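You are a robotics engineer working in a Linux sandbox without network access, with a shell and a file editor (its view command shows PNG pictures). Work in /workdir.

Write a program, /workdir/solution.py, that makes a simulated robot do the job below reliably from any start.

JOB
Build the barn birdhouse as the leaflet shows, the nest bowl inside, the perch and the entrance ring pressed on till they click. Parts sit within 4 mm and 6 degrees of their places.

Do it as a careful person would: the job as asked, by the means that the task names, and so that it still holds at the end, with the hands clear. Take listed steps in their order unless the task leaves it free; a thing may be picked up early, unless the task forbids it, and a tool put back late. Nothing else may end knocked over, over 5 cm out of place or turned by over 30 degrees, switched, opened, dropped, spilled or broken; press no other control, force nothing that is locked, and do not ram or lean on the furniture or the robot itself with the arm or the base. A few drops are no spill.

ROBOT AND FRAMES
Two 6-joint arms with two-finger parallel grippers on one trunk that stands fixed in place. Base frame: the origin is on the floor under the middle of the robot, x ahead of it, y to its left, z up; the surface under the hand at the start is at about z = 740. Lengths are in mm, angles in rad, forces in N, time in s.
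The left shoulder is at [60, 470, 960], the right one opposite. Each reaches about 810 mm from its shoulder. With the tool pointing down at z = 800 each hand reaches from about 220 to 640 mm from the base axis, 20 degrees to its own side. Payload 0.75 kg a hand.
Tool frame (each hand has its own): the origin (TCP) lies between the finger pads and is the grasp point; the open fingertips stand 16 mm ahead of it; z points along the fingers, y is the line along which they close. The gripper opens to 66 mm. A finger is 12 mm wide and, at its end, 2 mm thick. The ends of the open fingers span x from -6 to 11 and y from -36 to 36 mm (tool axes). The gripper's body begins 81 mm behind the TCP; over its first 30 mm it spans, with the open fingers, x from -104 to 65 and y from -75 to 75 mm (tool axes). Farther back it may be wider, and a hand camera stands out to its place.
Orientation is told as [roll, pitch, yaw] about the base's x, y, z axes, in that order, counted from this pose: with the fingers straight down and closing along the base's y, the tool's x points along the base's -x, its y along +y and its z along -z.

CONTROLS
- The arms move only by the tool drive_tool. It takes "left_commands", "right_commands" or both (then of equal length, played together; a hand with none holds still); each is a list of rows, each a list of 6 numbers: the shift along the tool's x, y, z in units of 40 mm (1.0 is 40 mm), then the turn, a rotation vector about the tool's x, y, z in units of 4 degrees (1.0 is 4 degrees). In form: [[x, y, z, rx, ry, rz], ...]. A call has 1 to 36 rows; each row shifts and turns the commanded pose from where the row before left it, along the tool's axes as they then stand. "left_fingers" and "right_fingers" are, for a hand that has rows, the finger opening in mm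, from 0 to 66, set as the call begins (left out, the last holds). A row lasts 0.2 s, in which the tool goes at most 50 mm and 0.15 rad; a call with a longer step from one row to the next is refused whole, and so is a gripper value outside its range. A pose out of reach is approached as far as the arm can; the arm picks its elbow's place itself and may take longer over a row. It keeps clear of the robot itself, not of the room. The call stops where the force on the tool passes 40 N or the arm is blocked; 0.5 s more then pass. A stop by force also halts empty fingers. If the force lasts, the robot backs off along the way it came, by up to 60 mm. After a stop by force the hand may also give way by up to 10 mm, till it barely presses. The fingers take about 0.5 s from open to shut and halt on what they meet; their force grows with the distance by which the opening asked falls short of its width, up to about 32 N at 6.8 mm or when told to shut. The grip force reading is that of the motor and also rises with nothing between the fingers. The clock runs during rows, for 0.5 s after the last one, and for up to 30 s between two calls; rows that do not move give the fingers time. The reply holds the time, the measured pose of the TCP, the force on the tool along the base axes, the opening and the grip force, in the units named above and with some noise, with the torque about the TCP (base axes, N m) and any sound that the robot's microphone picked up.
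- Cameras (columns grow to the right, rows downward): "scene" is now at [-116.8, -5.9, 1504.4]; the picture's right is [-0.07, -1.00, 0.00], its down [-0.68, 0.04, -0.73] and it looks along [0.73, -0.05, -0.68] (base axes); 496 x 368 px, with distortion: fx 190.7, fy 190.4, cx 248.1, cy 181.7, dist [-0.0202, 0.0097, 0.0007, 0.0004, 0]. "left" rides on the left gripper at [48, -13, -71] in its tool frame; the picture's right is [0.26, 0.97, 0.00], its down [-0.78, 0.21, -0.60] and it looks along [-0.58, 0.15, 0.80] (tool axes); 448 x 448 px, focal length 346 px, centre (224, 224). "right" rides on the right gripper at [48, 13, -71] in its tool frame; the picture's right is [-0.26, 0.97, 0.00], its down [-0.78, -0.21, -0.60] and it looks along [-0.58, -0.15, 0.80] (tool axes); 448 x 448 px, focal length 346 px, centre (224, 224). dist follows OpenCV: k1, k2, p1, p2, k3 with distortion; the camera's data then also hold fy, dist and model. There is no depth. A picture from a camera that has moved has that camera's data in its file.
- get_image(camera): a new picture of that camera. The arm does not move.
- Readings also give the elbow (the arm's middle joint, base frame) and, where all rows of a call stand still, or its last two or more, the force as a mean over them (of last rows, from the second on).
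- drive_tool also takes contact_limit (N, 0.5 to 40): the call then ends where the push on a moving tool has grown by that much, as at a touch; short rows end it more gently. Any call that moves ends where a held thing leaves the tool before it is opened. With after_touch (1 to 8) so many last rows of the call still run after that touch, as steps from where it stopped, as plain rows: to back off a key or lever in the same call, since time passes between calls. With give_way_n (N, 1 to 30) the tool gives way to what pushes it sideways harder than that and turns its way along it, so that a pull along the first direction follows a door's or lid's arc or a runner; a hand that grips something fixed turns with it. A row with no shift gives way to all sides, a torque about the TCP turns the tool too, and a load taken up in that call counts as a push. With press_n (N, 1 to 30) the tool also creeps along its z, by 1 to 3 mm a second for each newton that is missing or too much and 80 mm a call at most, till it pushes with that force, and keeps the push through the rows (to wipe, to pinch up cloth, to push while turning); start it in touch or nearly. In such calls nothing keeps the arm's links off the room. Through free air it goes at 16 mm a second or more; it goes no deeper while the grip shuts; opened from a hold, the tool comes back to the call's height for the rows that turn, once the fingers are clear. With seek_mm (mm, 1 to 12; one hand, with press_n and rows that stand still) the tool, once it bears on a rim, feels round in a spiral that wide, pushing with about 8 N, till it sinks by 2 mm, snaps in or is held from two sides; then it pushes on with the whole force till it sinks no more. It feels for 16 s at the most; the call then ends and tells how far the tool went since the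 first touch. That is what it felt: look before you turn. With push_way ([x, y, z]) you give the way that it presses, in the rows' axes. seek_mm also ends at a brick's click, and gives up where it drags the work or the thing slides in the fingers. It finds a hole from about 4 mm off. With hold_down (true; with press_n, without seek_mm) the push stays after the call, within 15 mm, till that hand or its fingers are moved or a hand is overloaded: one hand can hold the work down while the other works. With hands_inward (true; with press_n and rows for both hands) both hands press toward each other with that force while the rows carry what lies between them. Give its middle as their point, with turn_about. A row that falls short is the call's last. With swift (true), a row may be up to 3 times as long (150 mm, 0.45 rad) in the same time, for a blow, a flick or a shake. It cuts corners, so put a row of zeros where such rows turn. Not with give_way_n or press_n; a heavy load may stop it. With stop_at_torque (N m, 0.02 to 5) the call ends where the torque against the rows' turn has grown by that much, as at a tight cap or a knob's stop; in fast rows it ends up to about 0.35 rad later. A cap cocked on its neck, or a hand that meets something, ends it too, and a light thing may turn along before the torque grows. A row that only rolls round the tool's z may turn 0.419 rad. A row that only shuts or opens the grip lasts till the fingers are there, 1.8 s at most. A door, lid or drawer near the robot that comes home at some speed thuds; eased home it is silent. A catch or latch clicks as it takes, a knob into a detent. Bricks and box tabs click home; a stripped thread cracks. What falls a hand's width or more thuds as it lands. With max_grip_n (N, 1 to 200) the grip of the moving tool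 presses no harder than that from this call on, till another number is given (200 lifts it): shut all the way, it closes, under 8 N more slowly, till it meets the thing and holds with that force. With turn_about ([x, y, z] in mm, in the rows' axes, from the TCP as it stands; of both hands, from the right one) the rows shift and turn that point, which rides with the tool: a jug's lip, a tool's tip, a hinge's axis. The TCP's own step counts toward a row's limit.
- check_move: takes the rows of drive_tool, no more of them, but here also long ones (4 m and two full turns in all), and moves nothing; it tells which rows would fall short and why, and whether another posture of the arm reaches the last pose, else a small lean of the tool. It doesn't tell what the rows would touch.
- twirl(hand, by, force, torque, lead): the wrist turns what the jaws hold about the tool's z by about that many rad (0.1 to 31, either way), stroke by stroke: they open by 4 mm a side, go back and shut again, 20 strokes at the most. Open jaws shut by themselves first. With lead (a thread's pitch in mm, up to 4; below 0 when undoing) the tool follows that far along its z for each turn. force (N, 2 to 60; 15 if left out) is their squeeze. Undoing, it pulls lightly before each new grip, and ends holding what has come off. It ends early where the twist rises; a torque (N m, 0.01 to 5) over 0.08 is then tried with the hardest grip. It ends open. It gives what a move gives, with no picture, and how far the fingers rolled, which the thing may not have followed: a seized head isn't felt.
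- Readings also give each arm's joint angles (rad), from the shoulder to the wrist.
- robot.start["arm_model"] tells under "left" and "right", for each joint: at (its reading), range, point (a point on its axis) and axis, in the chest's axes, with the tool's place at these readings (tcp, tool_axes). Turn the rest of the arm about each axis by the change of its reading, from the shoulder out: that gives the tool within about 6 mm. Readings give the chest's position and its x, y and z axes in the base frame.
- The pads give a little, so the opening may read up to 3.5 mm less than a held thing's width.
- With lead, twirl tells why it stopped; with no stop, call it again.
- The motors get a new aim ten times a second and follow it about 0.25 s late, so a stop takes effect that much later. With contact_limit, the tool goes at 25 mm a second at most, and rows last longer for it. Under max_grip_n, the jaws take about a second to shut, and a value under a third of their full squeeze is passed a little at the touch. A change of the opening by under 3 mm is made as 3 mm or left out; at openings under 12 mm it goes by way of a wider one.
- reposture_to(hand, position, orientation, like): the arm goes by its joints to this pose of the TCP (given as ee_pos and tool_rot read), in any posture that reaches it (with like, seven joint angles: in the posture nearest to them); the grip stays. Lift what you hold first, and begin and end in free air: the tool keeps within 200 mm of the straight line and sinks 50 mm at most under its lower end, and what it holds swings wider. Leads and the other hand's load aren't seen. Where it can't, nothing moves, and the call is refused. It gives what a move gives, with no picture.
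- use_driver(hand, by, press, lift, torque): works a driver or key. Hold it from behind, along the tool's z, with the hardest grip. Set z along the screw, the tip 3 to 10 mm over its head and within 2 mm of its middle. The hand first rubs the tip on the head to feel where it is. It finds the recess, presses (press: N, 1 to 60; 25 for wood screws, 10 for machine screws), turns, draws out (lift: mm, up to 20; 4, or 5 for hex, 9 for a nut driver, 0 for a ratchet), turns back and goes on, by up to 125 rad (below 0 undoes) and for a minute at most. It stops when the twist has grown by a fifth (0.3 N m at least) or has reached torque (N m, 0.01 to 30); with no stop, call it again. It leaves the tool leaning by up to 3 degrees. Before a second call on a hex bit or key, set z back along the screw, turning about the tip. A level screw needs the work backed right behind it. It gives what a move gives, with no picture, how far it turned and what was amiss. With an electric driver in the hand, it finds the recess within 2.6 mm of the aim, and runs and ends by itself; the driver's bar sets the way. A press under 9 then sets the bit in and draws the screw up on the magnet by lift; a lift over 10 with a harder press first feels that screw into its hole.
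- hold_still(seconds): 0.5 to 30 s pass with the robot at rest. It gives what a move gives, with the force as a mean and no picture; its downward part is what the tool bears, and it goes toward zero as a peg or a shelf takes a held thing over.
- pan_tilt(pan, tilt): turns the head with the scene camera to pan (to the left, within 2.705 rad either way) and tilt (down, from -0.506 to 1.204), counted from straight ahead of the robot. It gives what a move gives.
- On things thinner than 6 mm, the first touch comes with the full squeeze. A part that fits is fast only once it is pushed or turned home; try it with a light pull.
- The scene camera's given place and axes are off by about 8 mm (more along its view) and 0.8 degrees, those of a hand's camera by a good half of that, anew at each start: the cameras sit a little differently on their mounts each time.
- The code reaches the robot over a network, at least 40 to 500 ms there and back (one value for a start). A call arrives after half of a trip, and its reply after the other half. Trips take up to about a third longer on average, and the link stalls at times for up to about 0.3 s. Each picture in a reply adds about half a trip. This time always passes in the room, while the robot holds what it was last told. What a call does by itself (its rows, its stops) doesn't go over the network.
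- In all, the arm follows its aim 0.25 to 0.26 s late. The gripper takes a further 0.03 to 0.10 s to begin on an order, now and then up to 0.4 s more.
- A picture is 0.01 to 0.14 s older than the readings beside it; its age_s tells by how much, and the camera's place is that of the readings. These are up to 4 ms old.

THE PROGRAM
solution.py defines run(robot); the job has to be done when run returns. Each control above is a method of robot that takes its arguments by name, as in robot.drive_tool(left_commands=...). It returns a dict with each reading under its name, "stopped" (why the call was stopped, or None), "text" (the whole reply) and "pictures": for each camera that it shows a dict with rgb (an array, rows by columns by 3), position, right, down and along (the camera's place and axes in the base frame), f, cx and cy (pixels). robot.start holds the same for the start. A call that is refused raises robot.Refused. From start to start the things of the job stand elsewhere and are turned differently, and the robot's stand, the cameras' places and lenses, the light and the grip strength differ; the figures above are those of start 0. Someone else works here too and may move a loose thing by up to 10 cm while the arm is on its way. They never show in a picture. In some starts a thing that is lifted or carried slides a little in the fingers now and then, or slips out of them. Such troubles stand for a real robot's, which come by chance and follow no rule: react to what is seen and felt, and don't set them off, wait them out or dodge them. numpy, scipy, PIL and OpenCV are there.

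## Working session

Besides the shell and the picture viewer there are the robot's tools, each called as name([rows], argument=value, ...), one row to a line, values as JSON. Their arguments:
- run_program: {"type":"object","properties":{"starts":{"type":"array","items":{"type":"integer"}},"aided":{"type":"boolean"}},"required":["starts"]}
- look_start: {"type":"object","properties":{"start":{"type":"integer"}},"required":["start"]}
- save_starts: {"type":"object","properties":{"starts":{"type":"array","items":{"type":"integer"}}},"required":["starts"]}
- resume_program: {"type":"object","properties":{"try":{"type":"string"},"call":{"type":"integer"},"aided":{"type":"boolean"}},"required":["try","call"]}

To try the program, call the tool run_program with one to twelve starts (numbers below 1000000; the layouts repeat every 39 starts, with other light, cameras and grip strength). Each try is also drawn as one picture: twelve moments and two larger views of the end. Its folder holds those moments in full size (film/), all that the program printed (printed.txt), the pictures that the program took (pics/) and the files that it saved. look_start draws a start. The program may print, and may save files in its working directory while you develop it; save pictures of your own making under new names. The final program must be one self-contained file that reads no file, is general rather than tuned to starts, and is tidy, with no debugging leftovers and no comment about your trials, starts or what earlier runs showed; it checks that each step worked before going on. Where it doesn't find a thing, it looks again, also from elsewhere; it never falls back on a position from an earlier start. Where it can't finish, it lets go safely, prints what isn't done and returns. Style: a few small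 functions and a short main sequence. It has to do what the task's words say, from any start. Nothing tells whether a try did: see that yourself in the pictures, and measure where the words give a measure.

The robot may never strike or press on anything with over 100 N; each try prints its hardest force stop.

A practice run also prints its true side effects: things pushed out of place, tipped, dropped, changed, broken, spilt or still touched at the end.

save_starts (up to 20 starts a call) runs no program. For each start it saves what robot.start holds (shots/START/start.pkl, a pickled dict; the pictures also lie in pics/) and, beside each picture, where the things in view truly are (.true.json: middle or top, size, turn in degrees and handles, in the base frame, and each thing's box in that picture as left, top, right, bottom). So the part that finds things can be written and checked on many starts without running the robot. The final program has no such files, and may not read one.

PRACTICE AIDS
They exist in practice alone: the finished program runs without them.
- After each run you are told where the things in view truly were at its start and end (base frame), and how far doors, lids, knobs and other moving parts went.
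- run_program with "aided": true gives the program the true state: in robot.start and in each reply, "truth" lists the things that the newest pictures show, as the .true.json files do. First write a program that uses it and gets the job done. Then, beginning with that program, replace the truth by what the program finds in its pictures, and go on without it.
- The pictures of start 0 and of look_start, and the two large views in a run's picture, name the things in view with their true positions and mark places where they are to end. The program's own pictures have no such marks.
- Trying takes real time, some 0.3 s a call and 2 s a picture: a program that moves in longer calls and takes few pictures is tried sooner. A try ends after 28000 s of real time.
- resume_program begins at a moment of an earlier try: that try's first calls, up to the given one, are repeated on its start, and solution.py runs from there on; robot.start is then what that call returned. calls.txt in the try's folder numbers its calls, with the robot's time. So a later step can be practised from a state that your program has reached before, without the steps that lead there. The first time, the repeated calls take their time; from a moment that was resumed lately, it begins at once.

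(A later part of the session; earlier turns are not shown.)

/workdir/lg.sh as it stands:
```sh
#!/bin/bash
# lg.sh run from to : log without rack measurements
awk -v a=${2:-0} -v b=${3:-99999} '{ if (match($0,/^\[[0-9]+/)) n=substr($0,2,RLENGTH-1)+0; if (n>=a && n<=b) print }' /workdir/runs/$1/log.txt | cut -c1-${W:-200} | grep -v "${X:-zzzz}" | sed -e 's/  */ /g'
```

run_program(starts=[448,449,450,451,452,453,454,455,456,457,458,459])

```text
start 448: the program ran to its end; ended at 243 s after 73 calls; force stops 0; side effects: none; picture: runs/062_start448/film.png
truly, at the start (base frame, mm): birdhouse floor middle [486.0, -89.0, 759.0], turned 179.0 degrees; nest bowl middle [370.0, -241.0, 763.0], turned 21.0 degrees; front gable middle [575.0, 110.0, 820.0], turned -90.0 degrees; flower gable middle [580.0, 255.0, 820.0], turned -90.0 degrees; window wall middle [480.0, 252.0, 804.0], turned -90.0 degrees; roof panel middle [580.0, -325.0, 783.0], turned -175.0 degrees; window wall middle [480.0, 108.0, 804.0], turned -90.0 degrees; roof panel middle [510.0, -325.0, 783.0], turned -175.0 degrees; ridge beam middle [430.0, 136.0, 765.0], turned -16.0 degrees; wooden cupola middle [384.0, 276.0, 763.0], turned -147.0 degrees; cupola roof middle [316.0, -120.0, 758.0], turned -178.0 degrees; rooster vane middle [425.0, -272.0, 772.0], turned -90.0 degrees; entrance ring middle [271.0, -368.0, 750.0], turned 13.0 degrees; wooden perch middle [484.0, -437.0, 752.0], turned -161.0 degrees; birdhouse project board middle [450.0, -70.0, 749.0], turned -90.0 degrees
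truly, at the end (base frame, mm): birdhouse floor middle [486.0, -89.0, 759.0], turned 179.0 degrees; nest bowl middle [371.0, -243.0, 763.0], turned 19.0 degrees; front gable middle [576.0, 110.0, 820.0], turned -90.0 degrees; flower gable middle [580.0, 255.0, 820.0], turned -90.0 degrees; window wall middle [480.0, 252.0, 804.0], turned -90.0 degrees; roof panel middle [580.0, -325.0, 783.0], turned -175.0 degrees; window wall middle [480.0, 108.0, 804.0], turned -90.0 degrees; roof panel middle [510.0, -325.0, 783.0], turned -175.0 degrees; ridge beam middle [453.0, 129.0, 759.0], turned -16.0 degrees; wooden cupola middle [384.0, 276.0, 763.0], turned -147.0 degrees; cupola roof middle [316.0, -120.0, 758.0], turned -178.0 degrees; rooster vane middle [425.0, -272.0, 772.0], turned -90.0 degrees; entrance ring middle [271.0, -368.0, 750.0], turned 13.0 degrees; wooden perch middle [484.0, -437.0, 752.0], turned -161.0 degrees
floor: the fingers missed the beam
floor: the beam is not where it was
floor: the beam is in the way
floor: the beam is in the way
floor: the beam is in the way
floor: the beam is in the way
floor: the beam is in the way
floor: the beam is in the way
FAILED Trouble('the beam is in the way')

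start 449: the program ran to its end; ended at 2067 s after 1003 calls; force stops 0; side effects: none; picture: runs/062_start449/film.png
truly, at the start (base frame, mm): birdhouse floor middle [544.0, 14.0, 759.0], turned -91.0 degrees; nest bowl middle [390.0, -130.0, 763.0], turned -90.0 degrees; front gable middle [625.0, 210.0, 820.0], turned -90.0 degrees; flower gable middle [630.0, 355.0, 820.0], turned -90.0 degrees; window wall middle [530.0, 352.0, 804.0], turned -90.0 degrees; roof panel middle [630.0, -225.0, 783.0], turned -174.0 degrees; window wall middle [530.0, 208.0, 804.0], turned -90.0 degrees; roof panel middle [560.0, -225.0, 783.0], turned -174.0 degrees; ridge beam middle [377.0, 171.0, 765.0], turned -87.0 degrees; wooden cupola middle [479.0, 394.0, 763.0], turned 178.0 degrees; cupola roof middle [383.0, 281.0, 758.0], turned 85.0 degrees; rooster vane middle [475.0, -172.0, 772.0], turned -90.0 degrees; entrance ring middle [358.0, -319.0, 752.0], turned -35.0 degrees; wooden perch middle [475.0, -375.0, 751.0], turned -17.0 degrees; birdhouse project board middle [500.0, 30.0, 749.0], turned -90.0 degrees
truly, at the end (base frame, mm): birdhouse floor middle [403.0, -3.0, 759.0], turned 1.0 degrees; front gable middle [404.0, -52.0, 833.0], turned 1.0 degrees; flower gable middle [403.0, 61.0, 833.0], turned 1.0 degrees; roof panel middle [361.0, 6.0, 890.0], turned -179.0 degrees; window wall middle [350.0, 6.0, 817.0], turned -89.0 degrees; roof panel middle [447.0, 7.0, 890.0], turned 1.0 degrees; ridge beam middle [404.0, 8.0, 910.0], turned -179.0 degrees; wooden cupola middle [404.0, 8.0, 936.0], turned 1.0 degrees; cupola roof middle [404.0, 8.0, 958.0], turned -179.0 degrees; rooster vane middle [405.0, 9.0, 984.0], turned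 1.0 degrees
floor: the way to the floor is blocked
floor: the floor is not where it was
floor: the left arm was stopped
first panel: the first panel sticks
first panel: the first panel does not go in
first panel: the right arm can't go straight there
first panel: the right arm does not reach that far
ALL DONE []

start 450: the program ran to its end; ended at 1382 s after 695 calls; force stops 0; side effects: none; picture: runs/062_start450/film.png
truly, at the start (base frame, mm): birdhouse floor middle [562.0, -175.0, 759.0], turned -108.0 degrees; nest bowl middle [457.0, -7.0, 763.0], turned 94.0 degrees; front gable middle [625.0, 60.0, 820.0], turned -90.0 degrees; flower gable middle [630.0, 205.0, 820.0], turned -90.0 degrees; window wall middle [530.0, 202.0, 804.0], turned -90.0 degrees; roof panel middle [630.0, -375.0, 783.0], turned -179.0 degrees; window wall middle [530.0, 58.0, 804.0], turned -90.0 degrees; roof panel middle [560.0, -375.0, 783.0], turned -179.0 degrees; ridge beam middle [297.0, 140.0, 747.0], turned -177.0 degrees; wooden cupola middle [578.0, 294.0, 761.0], turned -3.0 degrees; cupola roof middle [322.0, 17.0, 757.0], turned -27.0 degrees; rooster vane middle [475.0, -322.0, 772.0], turned -90.0 degrees; entrance ring middle [422.0, -370.0, 752.0], turned -94.0 degrees; wooden perch middle [511.0, -492.0, 752.0], turned 169.0 degrees; birdhouse project board middle [500.0, -120.0, 749.0], turned -90.0 degrees; birdhouse leaflet middle [795.0, -120.0, 873.0], turned -90.0 degrees
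truly, at the end (base frame, mm): birdhouse floor middle [391.0, 4.0, 759.0], turned -2.0 degrees; front gable middle [390.0, -45.0, 833.0], turned -2.0 degrees; flower gable middle [394.0, 68.0, 833.0], turned -2.0 degrees; roof panel middle [349.0, 16.0, 890.0], turned 178.0 degrees; window wall middle [338.0, 16.0, 817.0], turned -92.0 degrees; roof panel middle [435.0, 12.0, 890.0], turned -2.0 degrees; ridge beam middle [392.0, 14.0, 910.0], turned 178.0 degrees; wooden cupola middle [392.0, 14.0, 936.0], turned -92.0 degrees; cupola roof middle [392.0, 15.0, 958.0], turned 178.0 degrees; rooster vane middle [394.0, 14.0, 984.0], turned -2.0 degrees
cupola: the cupola is not where it was
ALL DONE []

start 451: the program ran to its end; ended at 1403 s after 716 calls; force stops 0; side effects: none; picture: runs/062_start451/film.png
truly, at the start (base frame, mm): birdhouse floor middle [564.0, -114.0, 759.0], turned 42.0 degrees; nest bowl middle [387.0, -129.0, 763.0], turned 20.0 degrees; front gable middle [625.0, 110.0, 820.0], turned -90.0 degrees; flower gable middle [630.0, 255.0, 820.0], turned -90.0 degrees; window wall middle [530.0, 252.0, 804.0], turned -90.0 degrees; roof panel middle [630.0, -325.0, 783.0], turned -177.0 degrees; window wall middle [530.0, 108.0, 804.0], turned -90.0 degrees; roof panel middle [560.0, -325.0, 783.0], turned -177.0 degrees; ridge beam middle [445.0, 112.0, 765.0], turned 2.0 degrees; wooden cupola middle [447.0, 255.0, 763.0], turned -25.0 degrees; cupola roof middle [489.0, 169.0, 758.0], turned 93.0 degrees; rooster vane middle [475.0, -272.0, 772.0], turned -90.0 degrees; entrance ring middle [418.0, -317.0, 752.0], turned -176.0 degrees; wooden perch middle [526.0, -365.0, 752.0], turned -35.0 degrees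; birdhouse project board middle [500.0, -70.0, 749.0], turned -90.0 degrees
truly, at the end (base frame, mm): birdhouse floor middle [390.0, 11.0, 759.0], turned 2.0 degrees; front gable middle [392.0, -38.0, 833.0], turned 2.0 degrees; flower gable middle [387.0, 75.0, 833.0], turned 2.0 degrees; roof panel middle [346.0, 19.0, 890.0], turned -178.0 degrees; window wall middle [335.0, 19.0, 817.0], turned -88.0 degrees; roof panel middle [432.0, 22.0, 890.0], turned 2.0 degrees; ridge beam middle [389.0, 22.0, 910.0], turned 2.0 degrees; wooden cupola middle [389.0, 22.0, 936.0], turned 4.0 degrees; cupola roof middle [390.0, 22.0, 958.0], turned -176.0 degrees; rooster vane middle [391.0, 22.0, 984.0], turned 5.0 degrees
first panel: the first panel does not go in
ALL DONE []

start 452: the program ran to its end; ended at 1294 s after 655 calls; force stops 0; side effects: none; picture: runs/062_start452/film.png
truly, at the start (base frame, mm): birdhouse floor middle [571.0, 44.0, 759.0], turned -80.0 degrees; nest bowl middle [408.0, -149.0, 763.0], turned 77.0 degrees; front gable middle [625.0, 210.0, 820.0], turned -90.0 degrees; flower gable middle [630.0, 355.0, 820.0], turned -90.0 degrees; window wall middle [530.0, 352.0, 804.0], turned -90.0 degrees; roof panel middle [630.0, -225.0, 783.0], turned -173.0 degrees; window wall middle [530.0, 208.0, 804.0], turned -90.0 degrees; roof panel middle [560.0, -225.0, 783.0], turned -173.0 degrees; ridge beam middle [424.0, 230.0, 765.0], turned 86.0 degrees; wooden cupola middle [452.0, 384.0, 763.0], turned -121.0 degrees; cupola roof middle [372.0, 158.0, 758.0], turned 18.0 degrees; rooster vane middle [475.0, -171.0, 772.0], turned -90.0 degrees; entrance ring middle [390.0, -220.0, 752.0], turned -90.0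 degrees; wooden perch middle [384.0, -346.0, 752.0], turned -41.0 degrees; birdhouse project board middle [500.0, 30.0, 749.0], turned -90.0 degrees
truly, at the end (base frame, mm): birdhouse floor middle [400.0, 3.0, 759.0], turned 0.0 degrees; front gable middle [400.0, -46.0, 833.0], turned 0.0 degrees; flower gable middle [399.0, 67.0, 833.0], turned 0.0 degrees; roof panel middle [356.0, 12.0, 890.0], turned -180.0 degrees; window wall middle [345.0, 13.0, 817.0], turned -90.0 degrees; roof panel middle [443.0, 13.0, 890.0], turned 0.0 degrees; ridge beam middle [400.0, 14.0, 910.0], turned -180.0 degrees; wooden cupola middle [400.0, 14.0, 936.0], turned -89.0 degrees; cupola roof middle [400.0, 14.0, 958.0], turned 1.0 degrees; rooster vane middle [402.0, 14.0, 984.0], turned 1.0 degrees
ALL DONE []

start 453: the program ran to its end; ended at 1464 s after 649 calls; force stops 0; side effects: none; picture: runs/062_start453/film.png
truly, at the start (base frame, mm): birdhouse floor middle [420.0, 30.0, 759.0], turned -90.0 degrees; nest bowl middle [370.0, -94.0, 763.0], turned 87.0 degrees; front gable middle [575.0, 210.0, 820.0], turned -90.0 degrees; flower gable middle [580.0, 355.0, 820.0], turned -90.0 degrees; window wall middle [480.0, 352.0, 804.0], turned -90.0 degrees; roof panel middle [580.0, -225.0, 783.0], turned -160.0 degrees; window wall middle [480.0, 208.0, 804.0], turned -90.0 degrees; roof panel middle [510.0, -225.0, 783.0], turned -160.0 degrees; ridge beam middle [418.0, 214.0, 765.0], turned 165.0 degrees; wooden cupola middle [435.0, 380.0, 763.0], turned -153.0 degrees; cupola roof middle [340.0, 237.0, 758.0], turned 30.0 degrees; rooster vane middle [425.0, -172.0, 772.0], turned -90.0 degrees; entrance ring middle [288.0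, -255.0, 752.0], turned -67.0 degrees; wooden perch middle [378.0, -273.0, 752.0], turned -180.0 degrees; birdhouse project board middle [450.0, 30.0, 749.0], turned -90.0 degrees
truly, at the end (base frame, mm): birdhouse floor middle [354.0, -3.0, 759.0], turned 0.0 degrees; front gable middle [355.0, -51.0, 833.0], turned 0.0 degrees; flower gable middle [354.0, 61.0, 833.0], turned 0.0 degrees; roof panel middle [311.0, 8.0, 890.0], turned -180.0 degrees; window wall middle [301.0, 7.0, 817.0], turned -90.0 degrees; roof panel middle [398.0, 7.0, 890.0], turned 0.0 degrees; ridge beam middle [354.0, 7.0, 910.0], turned -180.0 degrees; wooden cupola middle [354.0, 7.0, 936.0], turned -90.0 degrees; cupola roof middle [354.0, 7.0, 958.0], turned -180.0 degrees; rooster vane middle [355.0, 7.0, 984.0], turned 1.0 degrees
floor: the floor is not where it was
ALL DONE []

start 454: the program ran to its end; ended at 1433 s after 671 calls; force stops 0; side effects: none; picture: runs/062_start454/film.png
truly, at the start (base frame, mm): birdhouse floor middle [471.0, -34.0, 759.0], turned -90.0 degrees; nest bowl middle [390.0, -180.0, 763.0], turned -90.0 degrees; front gable middle [625.0, 160.0, 820.0], turned -90.0 degrees; flower gable middle [630.0, 305.0, 820.0], turned -90.0 degrees; window wall middle [530.0, 302.0, 804.0], turned -90.0 degrees; roof panel middle [630.0, -275.0, 783.0], turned -166.0 degrees; window wall middle [530.0, 158.0, 804.0], turned -90.0 degrees; roof panel middle [560.0, -275.0, 783.0], turned -166.0 degrees; ridge beam middle [583.0, 167.0, 765.0], turned 9.0 degrees; wooden cupola middle [383.0, 318.0, 763.0], turned 8.0 degrees; cupola roof middle [347.0, 199.0, 758.0], turned -72.0 degrees; rooster vane middle [475.0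, -221.0, 772.0], turned -90.0 degrees; entrance ring middle [420.0, -268.0, 752.0], turned -7.0 degrees; wooden perch middle [568.0, -388.0, 752.0], turned 103.0 degrees; birdhouse project board middle [500.0, -20.0, 749.0], turned -90.0 degrees
truly, at the end (base frame, mm): birdhouse floor middle [404.0, -5.0, 759.0], turned -1.0 degrees; front gable middle [404.0, -54.0, 833.0], turned -1.0 degrees; flower gable middle [406.0, 59.0, 833.0], turned -1.0 degrees; roof panel middle [362.0, 6.0, 890.0], turned 179.0 degrees; window wall middle [351.0, 6.0, 817.0], turned -91.0 degrees; roof panel middle [448.0, 4.0, 890.0], turned -1.0 degrees; ridge beam middle [405.0, 4.0, 910.0], turned -1.0 degrees; wooden cupola middle [405.0, 4.0, 936.0], turned 89.0 degrees; cupola roof middle [405.0, 5.0, 958.0], turned -1.0 degrees; rooster vane middle [407.0, 4.0, 984.0], turned -1.0 degrees
ALL DONE []

start 455: the program ran to its end; ended at 1266 s after 581 calls; force stops 0; side effects: none; picture: runs/062_start455/film.png
truly, at the start (base frame, mm): birdhouse floor middle [420.0, 30.0, 759.0], turned -90.0 degrees; nest bowl middle [340.0, -130.0, 763.0], turned -90.0 degrees; front gable middle [575.0, 210.0, 820.0], turned -90.0 degrees; flower gable middle [580.0, 355.0, 820.0], turned -90.0 degrees; window wall middle [480.0, 352.0, 804.0], turned -90.0 degrees; roof panel middle [580.0, -225.0, 783.0], turned -159.0 degrees; window wall middle [480.0, 208.0, 804.0], turned -90.0 degrees; roof panel middle [510.0, -225.0, 783.0], turned -159.0 degrees; ridge beam middle [401.0, 217.0, 765.0], turned 169.0 degrees; wooden cupola middle [387.0, 400.0, 763.0], turned -150.0 degrees; cupola roof middle [432.0, 333.0, 758.0], turned -101.0 degrees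; rooster vane middle [425.0, -171.0, 772.0], turned -90.0 degrees; entrance ring middle [284.0, -249.0, 752.0], turned 86.0 degrees; wooden perch middle [378.0, -309.0, 752.0], turned -46.0 degrees; birdhouse project board middle [450.0, 30.0, 749.0], turned -90.0 degrees
truly, at the end (base frame, mm): birdhouse floor middle [352.0, 2.0, 759.0], turned -1.0 degrees; front gable middle [351.0, -47.0, 833.0], turned -1.0 degrees; flower gable middle [354.0, 66.0, 833.0], turned -1.0 degrees; roof panel middle [309.0, 12.0, 890.0], turned 179.0 degrees; window wall middle [298.0, 13.0, 817.0], turned -91.0 degrees; roof panel middle [396.0, 10.0, 890.0], turned -1.0 degrees; ridge beam middle [353.0, 12.0, 910.0], turned 179.0 degrees; wooden cupola middle [353.0, 12.0, 936.0], turned -91.0 degrees; cupola roof middle [353.0, 12.0, 958.0], turned 179.0 degrees; rooster vane middle [355.0, 12.0, 984.0], turned -1.0 degrees
ALL DONE []

start 456: the program ran to its end; ended at 1363 s after 714 calls; force stops 0; side effects: none; picture: runs/062_start456/film.png
truly, at the start (base frame, mm): birdhouse floor middle [555.0, -19.0, 759.0], turned 11.0 degrees; nest bowl middle [405.0, -140.0, 763.0], turned 169.0 degrees; front gable middle [625.0, 160.0, 820.0], turned -90.0 degrees; flower gable middle [630.0, 305.0, 820.0], turned -90.0 degrees; window wall middle [530.0, 302.0, 804.0], turned -90.0 degrees; roof panel middle [630.0, -275.0, 783.0], turned -173.0 degrees; window wall middle [530.0, 158.0, 804.0], turned -90.0 degrees; roof panel middle [560.0, -275.0, 783.0], turned -173.0 degrees; ridge beam middle [428.0, 197.0, 765.0], turned 168.0 degrees; wooden cupola middle [438.0, 313.0, 763.0], turned 73.0 degrees; rooster vane middle [475.0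, -222.0, 772.0], turned -90.0 degrees; entrance ring middle [325.0, -9.0, 751.0], turned 170.0 degrees; wooden perch middle [367.0, -321.0, 752.0], turned -10.0 degrees; birdhouse project board middle [500.0, -20.0, 749.0], turned -90.0 degrees
truly, at the end (base frame, mm): birdhouse floor middle [390.0, 3.0, 759.0], turned 2.0 degrees; front gable middle [392.0, -45.0, 833.0], turned 2.0 degrees; flower gable middle [387.0, 68.0, 833.0], turned 2.0 degrees; roof panel middle [346.0, 12.0, 890.0], turned -178.0 degrees; window wall middle [335.0, 11.0, 817.0], turned -88.0 degrees; roof panel middle [433.0, 15.0, 890.0], turned 2.0 degrees; ridge beam middle [389.0, 13.0, 910.0], turned -178.0 degrees; wooden cupola middle [389.0, 13.0, 936.0], turned -177.0 degrees; cupola roof middle [390.0, 13.0, 958.0], turned -177.0 degrees; rooster vane middle [391.0, 13.0, 984.0], turned 3.0 degrees
ALL DONE []

start 457: the program ran to its end; ended at 1344 s after 659 calls; force stops 0; side effects: none; picture: runs/062_start457/film.png
truly, at the start (base frame, mm): birdhouse floor middle [479.0, -102.0, 759.0], turned -17.0 degrees; nest bowl middle [336.0, -235.0, 763.0], turned -91.0 degrees; front gable middle [575.0, 102.0, 820.0], turned -91.0 degrees; flower gable middle [581.0, 247.0, 820.0], turned -91.0 degrees; window wall middle [481.0, 245.0, 804.0], turned -91.0 degrees; roof panel middle [575.0, -333.0, 783.0], turned -175.0 degrees; window wall middle [480.0, 101.0, 804.0], turned -91.0 degrees; roof panel middle [505.0, -332.0, 783.0], turned -175.0 degrees; ridge beam middle [426.0, 198.0, 765.0], turned -24.0 degrees; wooden cupola middle [363.0, 320.0, 763.0], turned 12.0 degrees; cupola roof middle [291.0, 44.0, 758.0], turned 128.0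 degrees; rooster vane middle [420.0, -278.0, 772.0], turned -91.0 degrees; entrance ring middle [348.0, -349.0, 752.0], turned -60.0 degrees; wooden perch middle [336.0, -450.0, 752.0], turned -94.0 degrees; birdhouse project board middle [448.0, -77.0, 749.0], turned -91.0 degrees
truly, at the end (base frame, mm): birdhouse floor middle [354.0, 3.0, 759.0], turned -1.0 degrees; front gable middle [354.0, -46.0, 833.0], turned -1.0 degrees; flower gable middle [355.0, 67.0, 833.0], turned -1.0 degrees; roof panel middle [311.0, 14.0, 890.0], turned 179.0 degrees; window wall middle [300.0, 14.0, 817.0], turned -91.0 degrees; roof panel middle [397.0, 13.0, 890.0], turned 0.0 degrees; ridge beam middle [355.0, 15.0, 910.0], turned -1.0 degrees; wooden cupola middle [355.0, 15.0, 936.0], turned 90.0 degrees; cupola roof middle [355.0, 15.0, 958.0], turned -180.0 degrees; rooster vane middle [356.0, 15.0, 984.0], turned 0.0 degrees
ALL DONE []

start 458: the program ran to its end; ended at 1373 s after 649 calls; force stops 0; side effects: none; picture: runs/062_start458/film.png
truly, at the start (base frame, mm): birdhouse floor middle [401.0, -71.0, 759.0], turned -165.0 degrees; nest bowl middle [390.0, -280.0, 763.0], turned -90.0 degrees; front gable middle [625.0, 60.0, 820.0], turned -90.0 degrees; flower gable middle [630.0, 205.0, 820.0], turned -90.0 degrees; window wall middle [530.0, 202.0, 804.0], turned -90.0 degrees; roof panel middle [630.0, -375.0, 783.0], turned -38.0 degrees; window wall middle [530.0, 58.0, 804.0], turned -90.0 degrees; roof panel middle [560.0, -375.0, 783.0], turned -38.0 degrees; ridge beam middle [440.0, 130.0, 765.0], turned 0.0 degrees; wooden cupola middle [385.0, 278.0, 763.0], turned -153.0 degrees; cupola roof middle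 [581.0, 171.0, 758.0], turned 16.0 degrees; rooster vane middle [475.0, -322.0, 772.0], turned -90.0 degrees; entrance ring middle [328.0, -371.0, 752.0], turned 119.0 degrees; wooden perch middle [431.0, -450.0, 752.0], turned -169.0 degrees; birdhouse project board middle [500.0, -120.0, 749.0], turned -90.0 degrees
truly, at the end (base frame, mm): birdhouse floor middle [388.0, 2.0, 759.0], turned -2.0 degrees; front gable middle [387.0, -46.0, 833.0], turned -2.0 degrees; flower gable middle [390.0, 66.0, 833.0], turned -1.0 degrees; roof panel middle [346.0, 14.0, 890.0], turned 179.0 degrees; window wall middle [335.0, 14.0, 817.0], turned -92.0 degrees; roof panel middle [432.0, 11.0, 890.0], turned -1.0 degrees; ridge beam middle [389.0, 13.0, 910.0], turned -1.0 degrees; wooden cupola middle [389.0, 13.0, 936.0], turned -1.0 degrees; cupola roof middle [389.0, 14.0, 958.0], turned -1.0 degrees; rooster vane middle [390.0, 14.0, 984.0], turned -1.0 degrees
cupola: the cupola is not where it was
ALL DONE []

start 459: the program ran to its end; ended at 1532 s after 741 calls; force stops 0; side effects: none; picture: runs/062_start459/film.png
truly, at the start (base frame, mm): birdhouse floor middle [500.0, -147.0, 759.0], turned -120.0 degrees; nest bowl middle [340.0, -280.0, 763.0], turned -90.0 degrees; front gable middle [575.0, 60.0, 820.0], turned -90.0 degrees; flower gable middle [580.0, 205.0, 820.0], turned -90.0 degrees; window wall middle [480.0, 202.0, 804.0], turned -90.0 degrees; roof panel middle [580.0, -375.0, 783.0], turned -175.0 degrees; window wall middle [480.0, 58.0, 804.0], turned -90.0 degrees; roof panel middle [510.0, -375.0, 783.0], turned -175.0 degrees; ridge beam middle [390.0, 130.0, 765.0], turned 0.0 degrees; cupola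 roof middle [300.0, 143.0, 758.0], turned 85.0 degrees; rooster vane middle [425.0, -322.0, 772.0], turned -90.0 degrees; entrance ring middle [281.0, -395.0, 752.0], turned 129.0 degrees; wooden perch middle [391.0, -511.0, 752.0], turned 96.0 degrees; birdhouse project board middle [450.0, -120.0, 749.0], turned -90.0 degrees; gift tray middle [665.0, 645.0, 772.0], turned -90.0 degrees
truly, at the end (base frame, mm): birdhouse floor middle [346.0, 1.0, 759.0], turned -6.0 degrees; front gable middle [341.0, -48.0, 833.0], turned -6.0 degrees; flower gable middle [353.0, 65.0, 833.0], turned -6.0 degrees; roof panel middle [304.0, 16.0, 890.0], turned 174.0 degrees; window wall middle [293.0, 16.0, 817.0], turned -96.0 degrees; roof panel middle [390.0, 6.0, 890.0], turned -6.0 degrees; ridge beam middle [347.0, 10.0, 910.0], turned -6.0 degrees; wooden cupola middle [347.0, 10.0, 936.0], turned -6.0 degrees; cupola roof middle [347.0, 10.0, 958.0], turned 174.0 degrees; rooster vane middle [348.0, 10.0, 984.0], turned -6.0 degrees
front gable: the front gable is not where it was
front gable: the floor is not where it was
hat: the fingers missed the hat
ALL DONE []
```

```bash
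cd /workdir; X='\] \+[lrs] ' ./lg.sh 062_start448 40 73 | cut -c1-170 | head -50; ./lg.sh 062_start448 54 70 | grep beam | cut -c1-120 | head; sed -n '/^5[5-9] \|^6[0-9] /p' runs/062_start448/moves.txt | cut -c1-110
```

```text
[42 149s] spot score ring 0
[44 153s] spot score ring 0
[46 156s] spot score hat 0
[46 156s] spot score ring 0
[49 168s] spot score ring 0
[51 171s] spot score ring 0
[54 181s] spot score ring 0.99
[54 181s] == checkpoint survey
[54 181s] relay beam left 10.582733354680988 [436.83 204.65 748.45]
[61 199s] settle 1 [ 2.64 -2.24 1.13 -0.76 0.04 -0.32] -6.5
[62 201s] settle 1 [-0.06 -2.37 1.29 -0.75 0.66 0.11] -6.6
[63 202s] settle 1 [ 0.98 0.65 0.15 -0.73 0.7 -0.06] -7.2
[64 204s] gripped beam 0.0 [ 1.33 -0.93 -0.14 -0.7 -0.7 0.14]
[66 208s] TROUBLE the fingers missed the beam
[66 208s] relay beam right 7.183173190143512 [ 311.43 -243.89 749.6 ]
[69 222s] TROUBLE the beam is not where it was
[72 234s] spot score beam 0.74
[72 234s] TROUBLE the beam is in the way
[72 234s] TROUBLE the beam is in the way
[73 243s] TROUBLE the beam is in the way
[73 243s] TROUBLE the beam is in the way
[73 243s] TROUBLE the beam is in the way
[73 243s] TROUBLE the beam is in the way
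[73 243s] Traceback (most recent call last):
 File "/workdir/devrun.py", line 85, in whole
 b.mount(name); checkpoint(b,name)
 ~~~~~~~^^^^^^
 File "/workdir/bird.py", line 2450, in mount
 if self.advance(name):
 ~~~~~~~~~~~~^^^^^^
 File "/workdir/bird.py", line 2378, in advance
 if name != "floor" or self.clear_of(self.in_the_way):
 ~~~~~~~~~~~~~^^^^^^^^^^^^^^^^^
 File "/workdir/bird.py", line 2280, in clear_of
 raise Trouble(f"the {name} is in the way")
bird.Trouble: the beam is in the way

[54 181s] relay beam left 10.582733354680988 [436.83 204.65 748.45]
[57 194s] l beam: ok q0.83 f0.84 n270 s2.9 d2.1/0.1
[59 196s] l beam: ok q0.82 f0.89 n216 s0.6 d0.2/0.1
[64 204s] gripped beam 0.0 [ 1.33 -0.93 -0.14 -0.7 -0.7 0.14]
[66 208s] TROUBLE the fingers missed the beam
[66 208s] relay beam right 7.183173190143512 [ 311.43 -243.89 749.6 ]
[69 222s] r beam: NO q0.09 f0.20 n108 s0.3 d0.5/0.2 x1
[69 222s] TROUBLE the beam is not where it was
55 187.0 drive_tool right 16 [ 254.  -416.6 1061. ] F [ 0.  1. -5.] w 65.9 q [0.246, -0.467, 1.959, 0.022, 1.4
56 194.1 drive_tool left 32 [411.8 172.6 817.1] F [-3.  4.  2.] w 37.0 q [-0.918, 0.632, 1.913, 1.612, 0.517, 
58 195.9 drive_tool left 5 [428.2 170.9 798.4] F [-4.  5.  4.] w 37.0 q [-0.883, 0.707, 1.861, 1.674, 0.498, 0
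60 197.6 drive_tool left 4 [444.1 167.2 789.5] F [-5.  5.  7.] w 37.0 q [-0.86, 0.759, 1.81, 1.719, 0.494, 0.7
61 199.2 drive_tool left 5 [446.2 167.4 789. ] F [-3.  2.  6.] w 37.0 q [-0.851, 0.759, 1.805, 1.714, 0.477, 0
62 200.8 drive_tool left 5 [444.1 167.7 787.2] F [-4.  3.  2.] w 37.0 q [-0.852, 0.759, 1.806, 1.695, 0.471, 0
63 202.4 drive_tool left 5 [446.4 170.2 787.2] F [-3.  2.  2.] w 37.0 q [-0.843, 0.759, 1.807, 1.704, 0.466, 0
64 203.8 drive_tool left 4 [446.6 170.3 787.3] F [-3.  2.  4.] w 0.0 q [-0.842, 0.758, 1.807, 1.702, 0.466, 0.
65 205.2 drive_tool left 4 [446.8 170.6 786.9] F [-2.  1. -0.] w 37.0 q [-0.839, 0.758, 1.807, 1.702, 0.46, 0.
66 207.5 drive_tool left 8 [415.9 180.  813.2] F [ 5. -5. -5.] w 37.0 q [-0.888, 0.632, 1.916, 1.599, 0.485, 0
67 215.7 drive_tool left 31 [ 241.5  412.3 1061.8] F [ 4. -3.  4.] w 37.0 q [-0.18, -0.467, 1.954, -0.122, 1.5
68 221.7 drive_tool right 26 [407.4  59.7 802. ] F [-4. -8.  2.] w 37.0 q [0.933, 1.08, 0.934, 0.301, 0.665, 2
```

```bash
cd /workdir && sed -n '1,335p' src/s8_plan.py | grep -v '^\s*$' | grep -v '^ *log('
```

```text
# ---------------------------------------------------------------- grasps, places and plans
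BACK_OFF, RACK_OPENING, MEETING = 45, 46, (340, 0, 1100)
LEANS = (-55, -45, -35, -20, 0, 10, 20, 30, 38, 45)
def holds(points, leans=LEANS, yaws=(0,), liked=20, base=EYE):
    """Tool poses in a part's frame that close along its y and lean about it, with a cost for each."""
    return [(base @ spin(Z, yaw) @ pose(DOWN, point) @ spin(Y, lean) @ shift(-PAD), abs(lean - liked) / 15 + .7 * k)
            for yaw in yaws for k, point in enumerate(points) for lean in leans]
class Part:
    """How a part is held, and where and how it goes in. Place and mouth are in the floor's frame.
    Spare grasps serve only to move the part about on the board."""
    def __init__(self, width, grasps, alike, place=EYE, mouth=EYE, depth=0, half=(0, 0), play=24, lift=32, spare=()):
        self.width, self.opening, self.lift = width, min(width + play, OPEN), lift
        self.grasps, self.costs = map(np.array, zip(*grasps, *spare))
        self.spare = np.arange(len(self.grasps)) >= len(grasps)
        self.alike = np.array([spin(Z, yaw) for yaw in range(0, 360, alike)])
        self.place, self.mouth, self.depth, self.half = place, mouth, depth, np.array(half)
def wall_part(x):
    grasps = holds([(5, 0, 86), (25, 0, 86)], range(10, 71, 10), liked=40)
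    return Part(8, grasps, 180, shift(x, 0, 0) @ spin(Z, 90), shift(x, 0, 0), TAB, (4, 28))
def gable_part(y, alike):
    grasps = holds([(29, 0, 104), (42, 0, 96)], range(10, 81, 10), range(0, alike, 180), 45)
    return Part(8, grasps, alike, shift(0, y, 0), shift(0, y, 0), TAB, (36, 4), play=30)
def on_slope(side, along, out):
    x, z = EAVE + along * UPHILL + out * OUTWARD
    return shift(side * x, 0, z) @ spin(Y, side * SLOPE)
def panel_part(side):
    grasps = holds([(69, 0, 14), (69, 0, 0)], range(30, 91, 10), liked=55)
    place = on_slope(side, 20.45, 4) @ spin(Y, -side * 90) @ spin(Z, 90)
    return Part(8, grasps, 180, place, on_slope(side, 24.85, 11), 11, (8, 58))
def lying_plate(width, narrows, play, leans=(-45, -32, -18, 0, 18, 32, 45), top=4.5):
    """How a plate that lies on either face is held: across a narrow place, along the x of that place's frame."""
    bases = [narrow @ spin(X, face) @ CROSSWISE for narrow in narrows for face in (90, -90)]
    return Part(width, [hold for base in bases for hold in holds([(0, 0, top)], leans, (0, 180), 0, base)], 360, play=play, lift=45)
def leaning_plate(name):
    """How a plate that stands or leans is held: by its faces, at a corner or halfway up a side."""
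    (_, _, low), (x, _, high) = SHAPES[name].boxes[0] + [[10], [-10]]
    return Part(8, [(grasp, cost + z / 30) for z, out in ((low, 135), (low / 2 + high / 2, 90), (high, 45)) for side in (1, -1)
                    for grasp, cost in holds([(side * x, 0, z)], side * np.arange(out - 60, out + 61, 20), (0, 180), side * out)],
                360, lift=45)
def on_front(out, z):
    return shift(0, -58 - out, z) @ UPRIGHT
def on_ridge(z, yaw=0):
    return shift(0, 0, NOTCH + z) @ spin(Z, yaw)
CROSSWISE = spin(Z, 90)
PARTS = {
    "floor": Part(29, holds([(0, -33.3, -2), (0, 33.3, -2)], LEANS[2:-1], range(0, 360, 90), 10), 360, play=8, lift=42),
    "bowl": Part(52, holds([(0, 0, 24)]) + holds([(0, 0, 28)], (-60, -55, 35), liked=0), 10, shift(0, 0, -14), EYE, 14, (21, 21)),
    "far wall": wall_part(54), "near wall": wall_part(-54),
    "flower gable": gable_part(54, 180), "front gable": gable_part(-54, 360),
    "perch": Part(13, holds([(8, 0, 2.5)], (30, 38), (0,), 38, spin(Y, -90))
                  + holds([(-8, 0, 2.5)], (-55, -48), (180,), 0, spin(Y, -90)), 15,
                  on_front(18, PEG + .4), on_front(8.8, PEG + .4), 8.8, (3, 3),
                  play=16, spare=holds([(x, 0, 2.5) for x in (0, 10, -10)], LEANS[2:], (0, 180), 10, spin(Y, -90))),
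    "ring": Part(48, holds([(0, 0, 2.5)], (*LEANS[:3], -17, *LEANS[4:]), liked=0), 15,
                 on_front(6, HOLE), on_front(6, HOLE), 6, (17, 17)),
    "beam": Part(13, holds([(x, 0, 15) for x in (0, 25, -25, 50, -50)], base=CROSSWISE), 180,
                 on_ridge(0), on_ridge(11), 11, (7, 58), spare=holds([(2.5, 0, 33)], (35, 45, 55), liked=0)),
    "first panel": panel_part(1), "second panel": panel_part(-1),
    "cupola": Part(28, holds([(0, 0, 17)]), 90, on_ridge(24), on_ridge(35), 11, (5, 5)),
    "hat": Part(26, holds([(0, 0, 18.5)], yaws=(0, 90)), 180, on_ridge(52), on_ridge(59), 7, (5, 5)),
    "vane": Part(49, [hold for side in (1, -1) for hold in holds([(0, side, 31)], range(-55, 46, 5), (90 * side,))], 360,
                 on_ridge(75.5, 180), on_ridge(75.5), 12.7, (6, 3)),
}
# How parts that have toppled are held, to be passed on to the other hand.
TOPPLED = {
    **dict.fromkeys(("far wall", "near wall"), lying_plate(56, [shift(0, 0, -9.5)], 10)),
    **dict.fromkeys(("flower gable", "front gable"), lying_plate(16, [on_slope(side, 24.85, 9) for side in (1, -1)], 16)),
    **dict.fromkeys(("first panel", "second panel"), lying_plate(17, [shift(x, 0, 4.2) for x in (67.5, -67.5)], 6, (-18, 0, 18))),
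    "vane": lying_plate(12, [shift(0, 0, -8.5)], 18, top=5),
    "beam": lying_plate(28, [shift(0, y, 10) @ spin((1, 1, 1), -120) for y in (20, -20, 40, -40)], 14, top=7),
    "bowl": Part(43, holds([(0, 0, 5)], range(75, 286, 15), liked=180), 15),
    "cupola": Part(28, holds([(0, 0, 5)], range(75, 286, 15), liked=180), 90),
    "hat": Part(38, holds([(0, 0, 2)], range(75, 286, 15), liked=180), 90),
}
LEANT = {name: leaning_plate(name) for name in RACKED if name != "vane"}
GABLES = ["flower gable", "front gable"]
ROOF = ["beam", "first panel", "second panel", "cupola", "hat", "vane"]
HOSTS = {"perch": GABLES[1:], "ring": GABLES[1:], "beam": GABLES, "first panel": GABLES, "second panel": GABLES,
         "cupola": ["beam"], "hat": ["cupola"], "vane": ["hat"]}
# For the parts that click: how the fingers lie for the squeeze, how far they stay back from its middle,
# their opening, and their width at the click.
PINCHES = {"perch": (holds([(0, 0, 0)], (5,), (180,), 5, shift(0, -73, PEG)), 5.5, OPEN, 43),
           "ring": (holds([(0, 0, 0)], range(-50, -19, 5), (0,), -40, shift(0, -61, HOLE)), 21, 42, 19)}
RING_HOLD = unit((-.245, .29, .925))
def pinching(world, name, hand):
    """The tool's pose on the floor for squeezing a part home against the front gable."""
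    (grasps, short, opening, _), options = PINCHES[name], []
    room = Room(world, hand, [name] + GABLES[1:] * (name == "perch"))
    for grasp, cost in grasps:
        grasp = grasp @ shift(0, 0, -short)
        tool = world.pose("floor") @ grasp
        joints = backward(hand, [tool @ shift(0, 0, -back) for back in range(0, 61, 10)])
        value = min(leeway(joints).min() * 60, room.clearance(joints, opening).min() * 2, 3)
        options += [(value - cost - 2 * world.tried(tool), len(options), grasp)] * int(value > -4)
    if not options:
        raise Trouble(f"there is no room to press the {name} on")
    return max(options)[2]
def ease(world, name, frame, way=Z * 30, rough=False, part=None, rivals=PARK):
    """How much room (mm) there is to hold a part at a pose, by hand, like pose and grasp; negative if none."""
    part, values = part or PARTS[name], []
    tools = (frame @ part.alike)[:, None] @ part.grasps
    for hand in HANDS:
        joints = backward(hand, np.stack([tools, tools @ shift(0, 0, -BACK_OFF), shift(way) @ tools], 2))
        value = np.minimum(leeway(joints).min(2) * 80, 12)
        within = value > -2
        if not rough and within.any():
            room = Room(world, hand, [name], rivals[OTHER[hand]])
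            clear = room.clearance(joints[within].reshape(-1, 6), part.opening, nimble=3)
            value[within] = np.minimum(value[within], clear.reshape(-1, 3).min(1))
        value = np.where(world.tried(tools), np.minimum(value, -1), value)
        awkward = (joints[:, :, 0, [3, 5]] ** 2).sum(-1) / 30 + np.maximum(1.1 - joints[..., 2].min(2), 0)
        if name == "floor":
            value = np.minimum(value, np.maximum(75 - 60 * joints[:, :, 0, 1], 4))
        values.append(value / (1 + awkward))
    return np.array(values)
def ease_at_place(world, name, site):
    """The ease of putting a part in. The ring is held so that the other hand gets at it."""
    part, world = PARTS[name], foreseen(world, name, site)
    way = (site @ part.mouth)[:3, 2] * (part.depth + 15)
    aligned = ((part.place @ part.alike)[:, None] @ part.grasps)[..., :3, 0] @ RING_HOLD + 2 * (name != "ring")
    most = np.select([part.spare | (aligned < .96), aligned < .98], [-20, 1.5], np.inf)
    return np.minimum(ease(world, name, site @ part.place, way), most)
class Move:
    """The easiest hand and grasp for carrying a part, from the ease at both ends. A move aside has stands: new and old."""
    def __init__(self, part, picking, placing):
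        self.part, self.stands, value = part, [], np.minimum(picking.max(1), placing.max(1))
        side, grasp = np.unravel_index((value - part.costs + 20 * (value > 1) + 10 * (value > 2.5)).argmax(), value.shape)
        like = part.alike[picking[side, :, grasp].argmax()]
        self.ease, self.hand, self.grasp = value[side, grasp], HANDS[side], like @ part.grasps[grasp]
        self.turn, self.best = part.alike[placing[side, :, grasp].argmax()] @ inv(like), placing.max()
def foreseen(world, name, site):
    """The world as it should be when a part's turn comes."""
    future = copy.deepcopy(world)
    for earlier in itertools.takewhile(lambda other: other != name, PARTS):
        future.put(earlier, None, site @ PARTS[earlier].place, 0)
    return future
def mounting(world, name, site):
    future = foreseen(world, name, site)
    return Move(PARTS[name], ease(future, name, future.pose(name)), ease_at_place(world, name, site))
def raising(world, name):
    pickings = {kind[name]: ease(world, name, world.pose(name), part=kind[name]) for kind in (LEANT, TOPPLED) if name in kind}
    return max([Move(part, picking, picking) for part, picking in pickings.items()], key=lambda move: min(move.ease, 5))
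def passing(world, name, placing):
    """The posture in which the holding hand offers a part, and the other hand's move that takes it on."""
    giver, options = world.parent[name], []
    held, placing[HANDS.index(giver)] = world.pose(name, giver), -20
    tools = shift(MEETING) @ VIEWS @ shift(-carry(held, SHAPES[name].boxes[0].mean(0)))
    rows = backward(giver, np.stack([tools, tools @ shift(0, 0, -BACK_OFF)], 1))
    rows = rows[(leeway(rows).min(1) > .1) & (Room(world, giver, [name]).clearance(rows[:, 0], OPEN) > 25), 0]
    for joints in sorted(rows, key=lambda joints: norm((joints - world.joints(giver)) * LEVERS)):
        picking = ease(world, name, forward(giver, joints) @ held, Z * 0, rivals=PARK | {giver: joints})
        move = Move(PARTS[name], picking - 4, placing)
        options.append((move.ease, -len(options), joints, move))
        if move.ease > 5.5:
            break
    if not options or max(options)[0] < -3:
        raise Trouble(f"the {name} can't be passed on")
    return max(options)[2:]
def crowded(world, name, rest, stands, margin):
    """Whether anything is within the margin round a part that rests on the board at each of these stands."""
    flat = carry(rest, HULLS[name])
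    spans = zip(flat.min(0)[:2] - margin + 8, flat.max(0)[:2] + margin - 8)
    grid = level(list(itertools.product(*[np.linspace(a, b, 2 + int((b - a) / 16)) for a, b in spans])), 9)
    points = grid @ stands[:, :3, :3].transpose(0, 2, 1) + stands[:, None, :3, 3]
    return distances(points, world.obstacles([name], ground=False)).min(1) < 8
def resting_places(world, name, rest, site, margin):
    """Free poses on the board for a loose part."""
    spots = np.array([shift(x, y, 0) for x in range(-140, 141, 20) for y in range(-375, 376, 25)])
    yaws = np.array([spin(Z, yaw) for yaw in range(0, 1 if name in ("bowl", "ring") else 360, 30)])
    stands = (spots[:, None] @ yaws).reshape(-1, 4, 4)
    corners = np.array(list(itertools.product(*carry(rest, SHAPES[name].boxes[0]).T)))
    corners = corners @ stands[:, :3, :3].transpose(0, 2, 1) + stands[:, None, :3, 3]
    stands = world.pose("board") @ stands[(np.abs(corners[..., :2]) < [190 if name == "floor" else 162, 392]).all((1, 2))]
    if name == "floor":
        return stands[~crowded(world, name, rest, stands, 10)] @ rest
    stands = stands[~crowded(world, name, rest, stands, margin)]
    return stands[~crowded(foreseen(world, name, site), name, rest, stands, margin)] @ rest
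def relays(world, name, part, rest, site, goal, margin):
    """Moves to resting places, each with the lesser of its own ease and that of going on to the goal."""
    source, future = world.pose(name), foreseen(world, name, site)
    picking, near, ranked = ease(world, name, source, part=part), site if name == "floor" else source, []
    places = resting_places(world, name, rest, site, margin)
    for frame in sorted(places, key=lambda frame: np.dot(gap(frame, near), (1, .5)))[:900]:
        there = {held: ease(world, name, frame, rough=True, part=held).max(1) for held in {part, PARTS[name]}}
        first, second = np.minimum(picking.max(1), there[part]).max(), np.minimum(there[PARTS[name]], goal.max(1)).max()
        if first > 1:
            ranked.append((-min(first, second, 8), len(ranked), frame))
    for _, rank, frame in sorted(ranked)[:60]:
        move = Move(part, picking, ease(world, name, frame, part=part))
        if move.ease > 1:
            value = min(move.ease, Move(PARTS[name], ease(future, name, frame), goal).ease)
            move.stands = [frame @ move.turn, source]
            yield value, -rank, move
            if value > 6:
                return
def relay(world, name, site):
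    """A move to a resting place from which a part gets on more easily, or None."""
    goal = ease_at_place(world, name, site)
    for margin in (40, 16):
        options = list(relays(world, name, PARTS[name], LOOSE[name][2][0], site, goal, margin))
        if options and max(options)[0] > 2.5 or name == "floor":
            break
    if not options and name == "beam":
        by_peg = np.where(PARTS[name].spare, 12, -20) + 0 * goal
        options = list(relays(world, name, TOPPLED[name], shift(0, 0, 7) @ spin(Y, 90), site, by_peg, 16))
    return max(options)[2] if options else None
def skid(world, hand, load):
    """Joint rows that slide the gripped floor over the board till the shoulder has the strength to lift it."""
    tool, room, options = world.pose(hand), Room(world, hand, ["floor"]), []
    for angle, steps in itertools.product(range(0, 360, 15), range(1, 18)):
        rows = backward(hand, [shift(spin(Z, angle)[:3, 0] * 10 * k + Z * 8) @ tool for k in range(steps)])
        options.append((max(rows[-1, 1] - 1.06, 0) * 200 + steps, len(options), rows))
    least = min(room.clearance(options[0][2], 29, load)[0] - .5, 6)
    return next(rows for *_, rows in sorted(options) if room.clearance(rows, 29, load).min() > least)
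def handle(world, racks, way):
    """The hand and the tool's pose on the board for sliding it along a way by one of these racks, or None."""
    options = []
    for rack, hand in itertools.product(racks, HANDS):
        base, end = shift(RACKED[rack][:2, 3], 0) @ CROSSWISE, RACKS[rack][1] / 2 - 12
        grasps, costs = map(np.array, zip(*holds([(0, 0, 10), (end, 0, 10)], LEANS[4:], (0, 180), 20, base)))
        tools, room = world.pose("board") @ grasps, Room(world, hand, rival=PARK[OTHER[hand]])
        joints = backward(hand, np.stack([tools, shift(way + unit(way) * 18) @ tools, tools @ shift(0, 0, -BACK_OFF)], 1))
        for grasp, cost, rows in zip(grasps, costs, joints):
            clear = room.clearance(rows[::2], RACK_OPENING).min()
            options.append((min(leeway(rows).min() * 40, clear * 4, 14) - cost, len(options), hand, grasp))
    return max(options)[2:] if max(options)[0] > 0 else None
VIEWS = np.array([spin(Z, azimuth) @ spin(Y, 90 + elevation) @ spin(Z, roll) for azimuth in range(0, 360, 15)
                  for elevation in (12, 25, 38, 50, 62, 75) for roll in range(0, 360, 30)])
def sliding(world, name):
    """A free way along which to slide a toppled part to where it can be taken, or None."""
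    frame, things, options = world.pose(name), world.obstacles([name]), [(0, 0, None)]
    hull = carry(frame, HULLS[name]) + Z * 4
    least, brink = min(distances(hull, things).min() - 1, 2), min(hull[:, 0].mean(), world.home[0, 3] - 130)
    for angle in range(0, 360, 20):
        for way in np.outer(range(12, 121, 12), spin(Z, angle)[:3, 0]):
            if distances(hull + way, things).min() < least or (hull + way)[:, 0].mean() < brink:
                break
            value = ease(world, name, shift(way) @ frame, part=TOPPLED[name]).max()
            options.append((min(value, 7) - norm(way) / 50, len(options), way))
    return max(options)[2]
def touching(world, hand, name, point, inward, frame=EYE, way=0):
    """The tool's pose with the tips of its shut fingers on a point of a part, free to go along a way; in the given frame."""
    turns = VIEWS[VIEWS[:, :3, 2] @ inward > .65]
    tips = np.vstack([finger_section(0, side, 16) for side in (-1, 1)])
    foremost = tips[(inward @ turns[:, :3, :3] @ tips.T).argmax(1)]
    tools = shift(point) @ turns @ np.array([shift(-tip) for tip in foremost])
    steps = [inward * 0, inward * -14, inward * -40, inward * -14 + way]
    joints = backward(hand, frame @ np.stack([shift(step) @ tools for step in steps], 1))
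    clear = Room(world, hand).clearance(joints[:, 1::2].reshape(-1, 6), 0, nimble=3).reshape(-1, 2).min(1)
    value = np.minimum(np.minimum(leeway(joints).min(1) * 80, clear - 14), 12)
    if value.max() < 0:
        raise Trouble(f"there is no room to touch the {name}")
    return tools[(value + tools[:, :3, 2] @ inward * 8 - np.abs(joints[:, 0, [3, 5]]).sum(1)).argmax()]
def vantages(world, hand, point, distance, wish, unlike=(), ignore=()):
    """Postures with a free view of a point, best first: along the wished direction, and unlike earlier ones."""
    reaches = [shift(point) @ VIEWS @ shift(0, 0, -distance * scale) for scale in (1, 1.3)]
    cameras = np.vstack(reaches) @ spin(X, -11)
    joints = backward(hand, cameras @ inv(world.pose(hand + " eye", hand)))
    cost = norm(unit(point - cameras[:, :3, 3]) - unit(wish), axis=1) * norm(wish) * 1500
    cost += norm((joints - world.joints(hand)) * LEVERS, axis=1) * .4 + np.repeat([0, 250], len(VIEWS))
    if len(unlike):
        cost -= norm((joints[:, None] - unlike) * [1.5, 1.5, 1.5, 1, 1.5, .6], axis=2).min(1) * 500
    room, sight = Room(world, hand), Room(world, hand, ignore)
    for k in sorted(np.flatnonzero(leeway(joints) > .06), key=cost.__getitem__):
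        ray = point + np.outer(np.linspace(25, distance * .8, 20), unit(cameras[k, :3, 3] - point))
        if sight.free(ray).min() > 4 and room.clearance(joints[k], OPEN)[0] > 28:
            yield joints[k]
```

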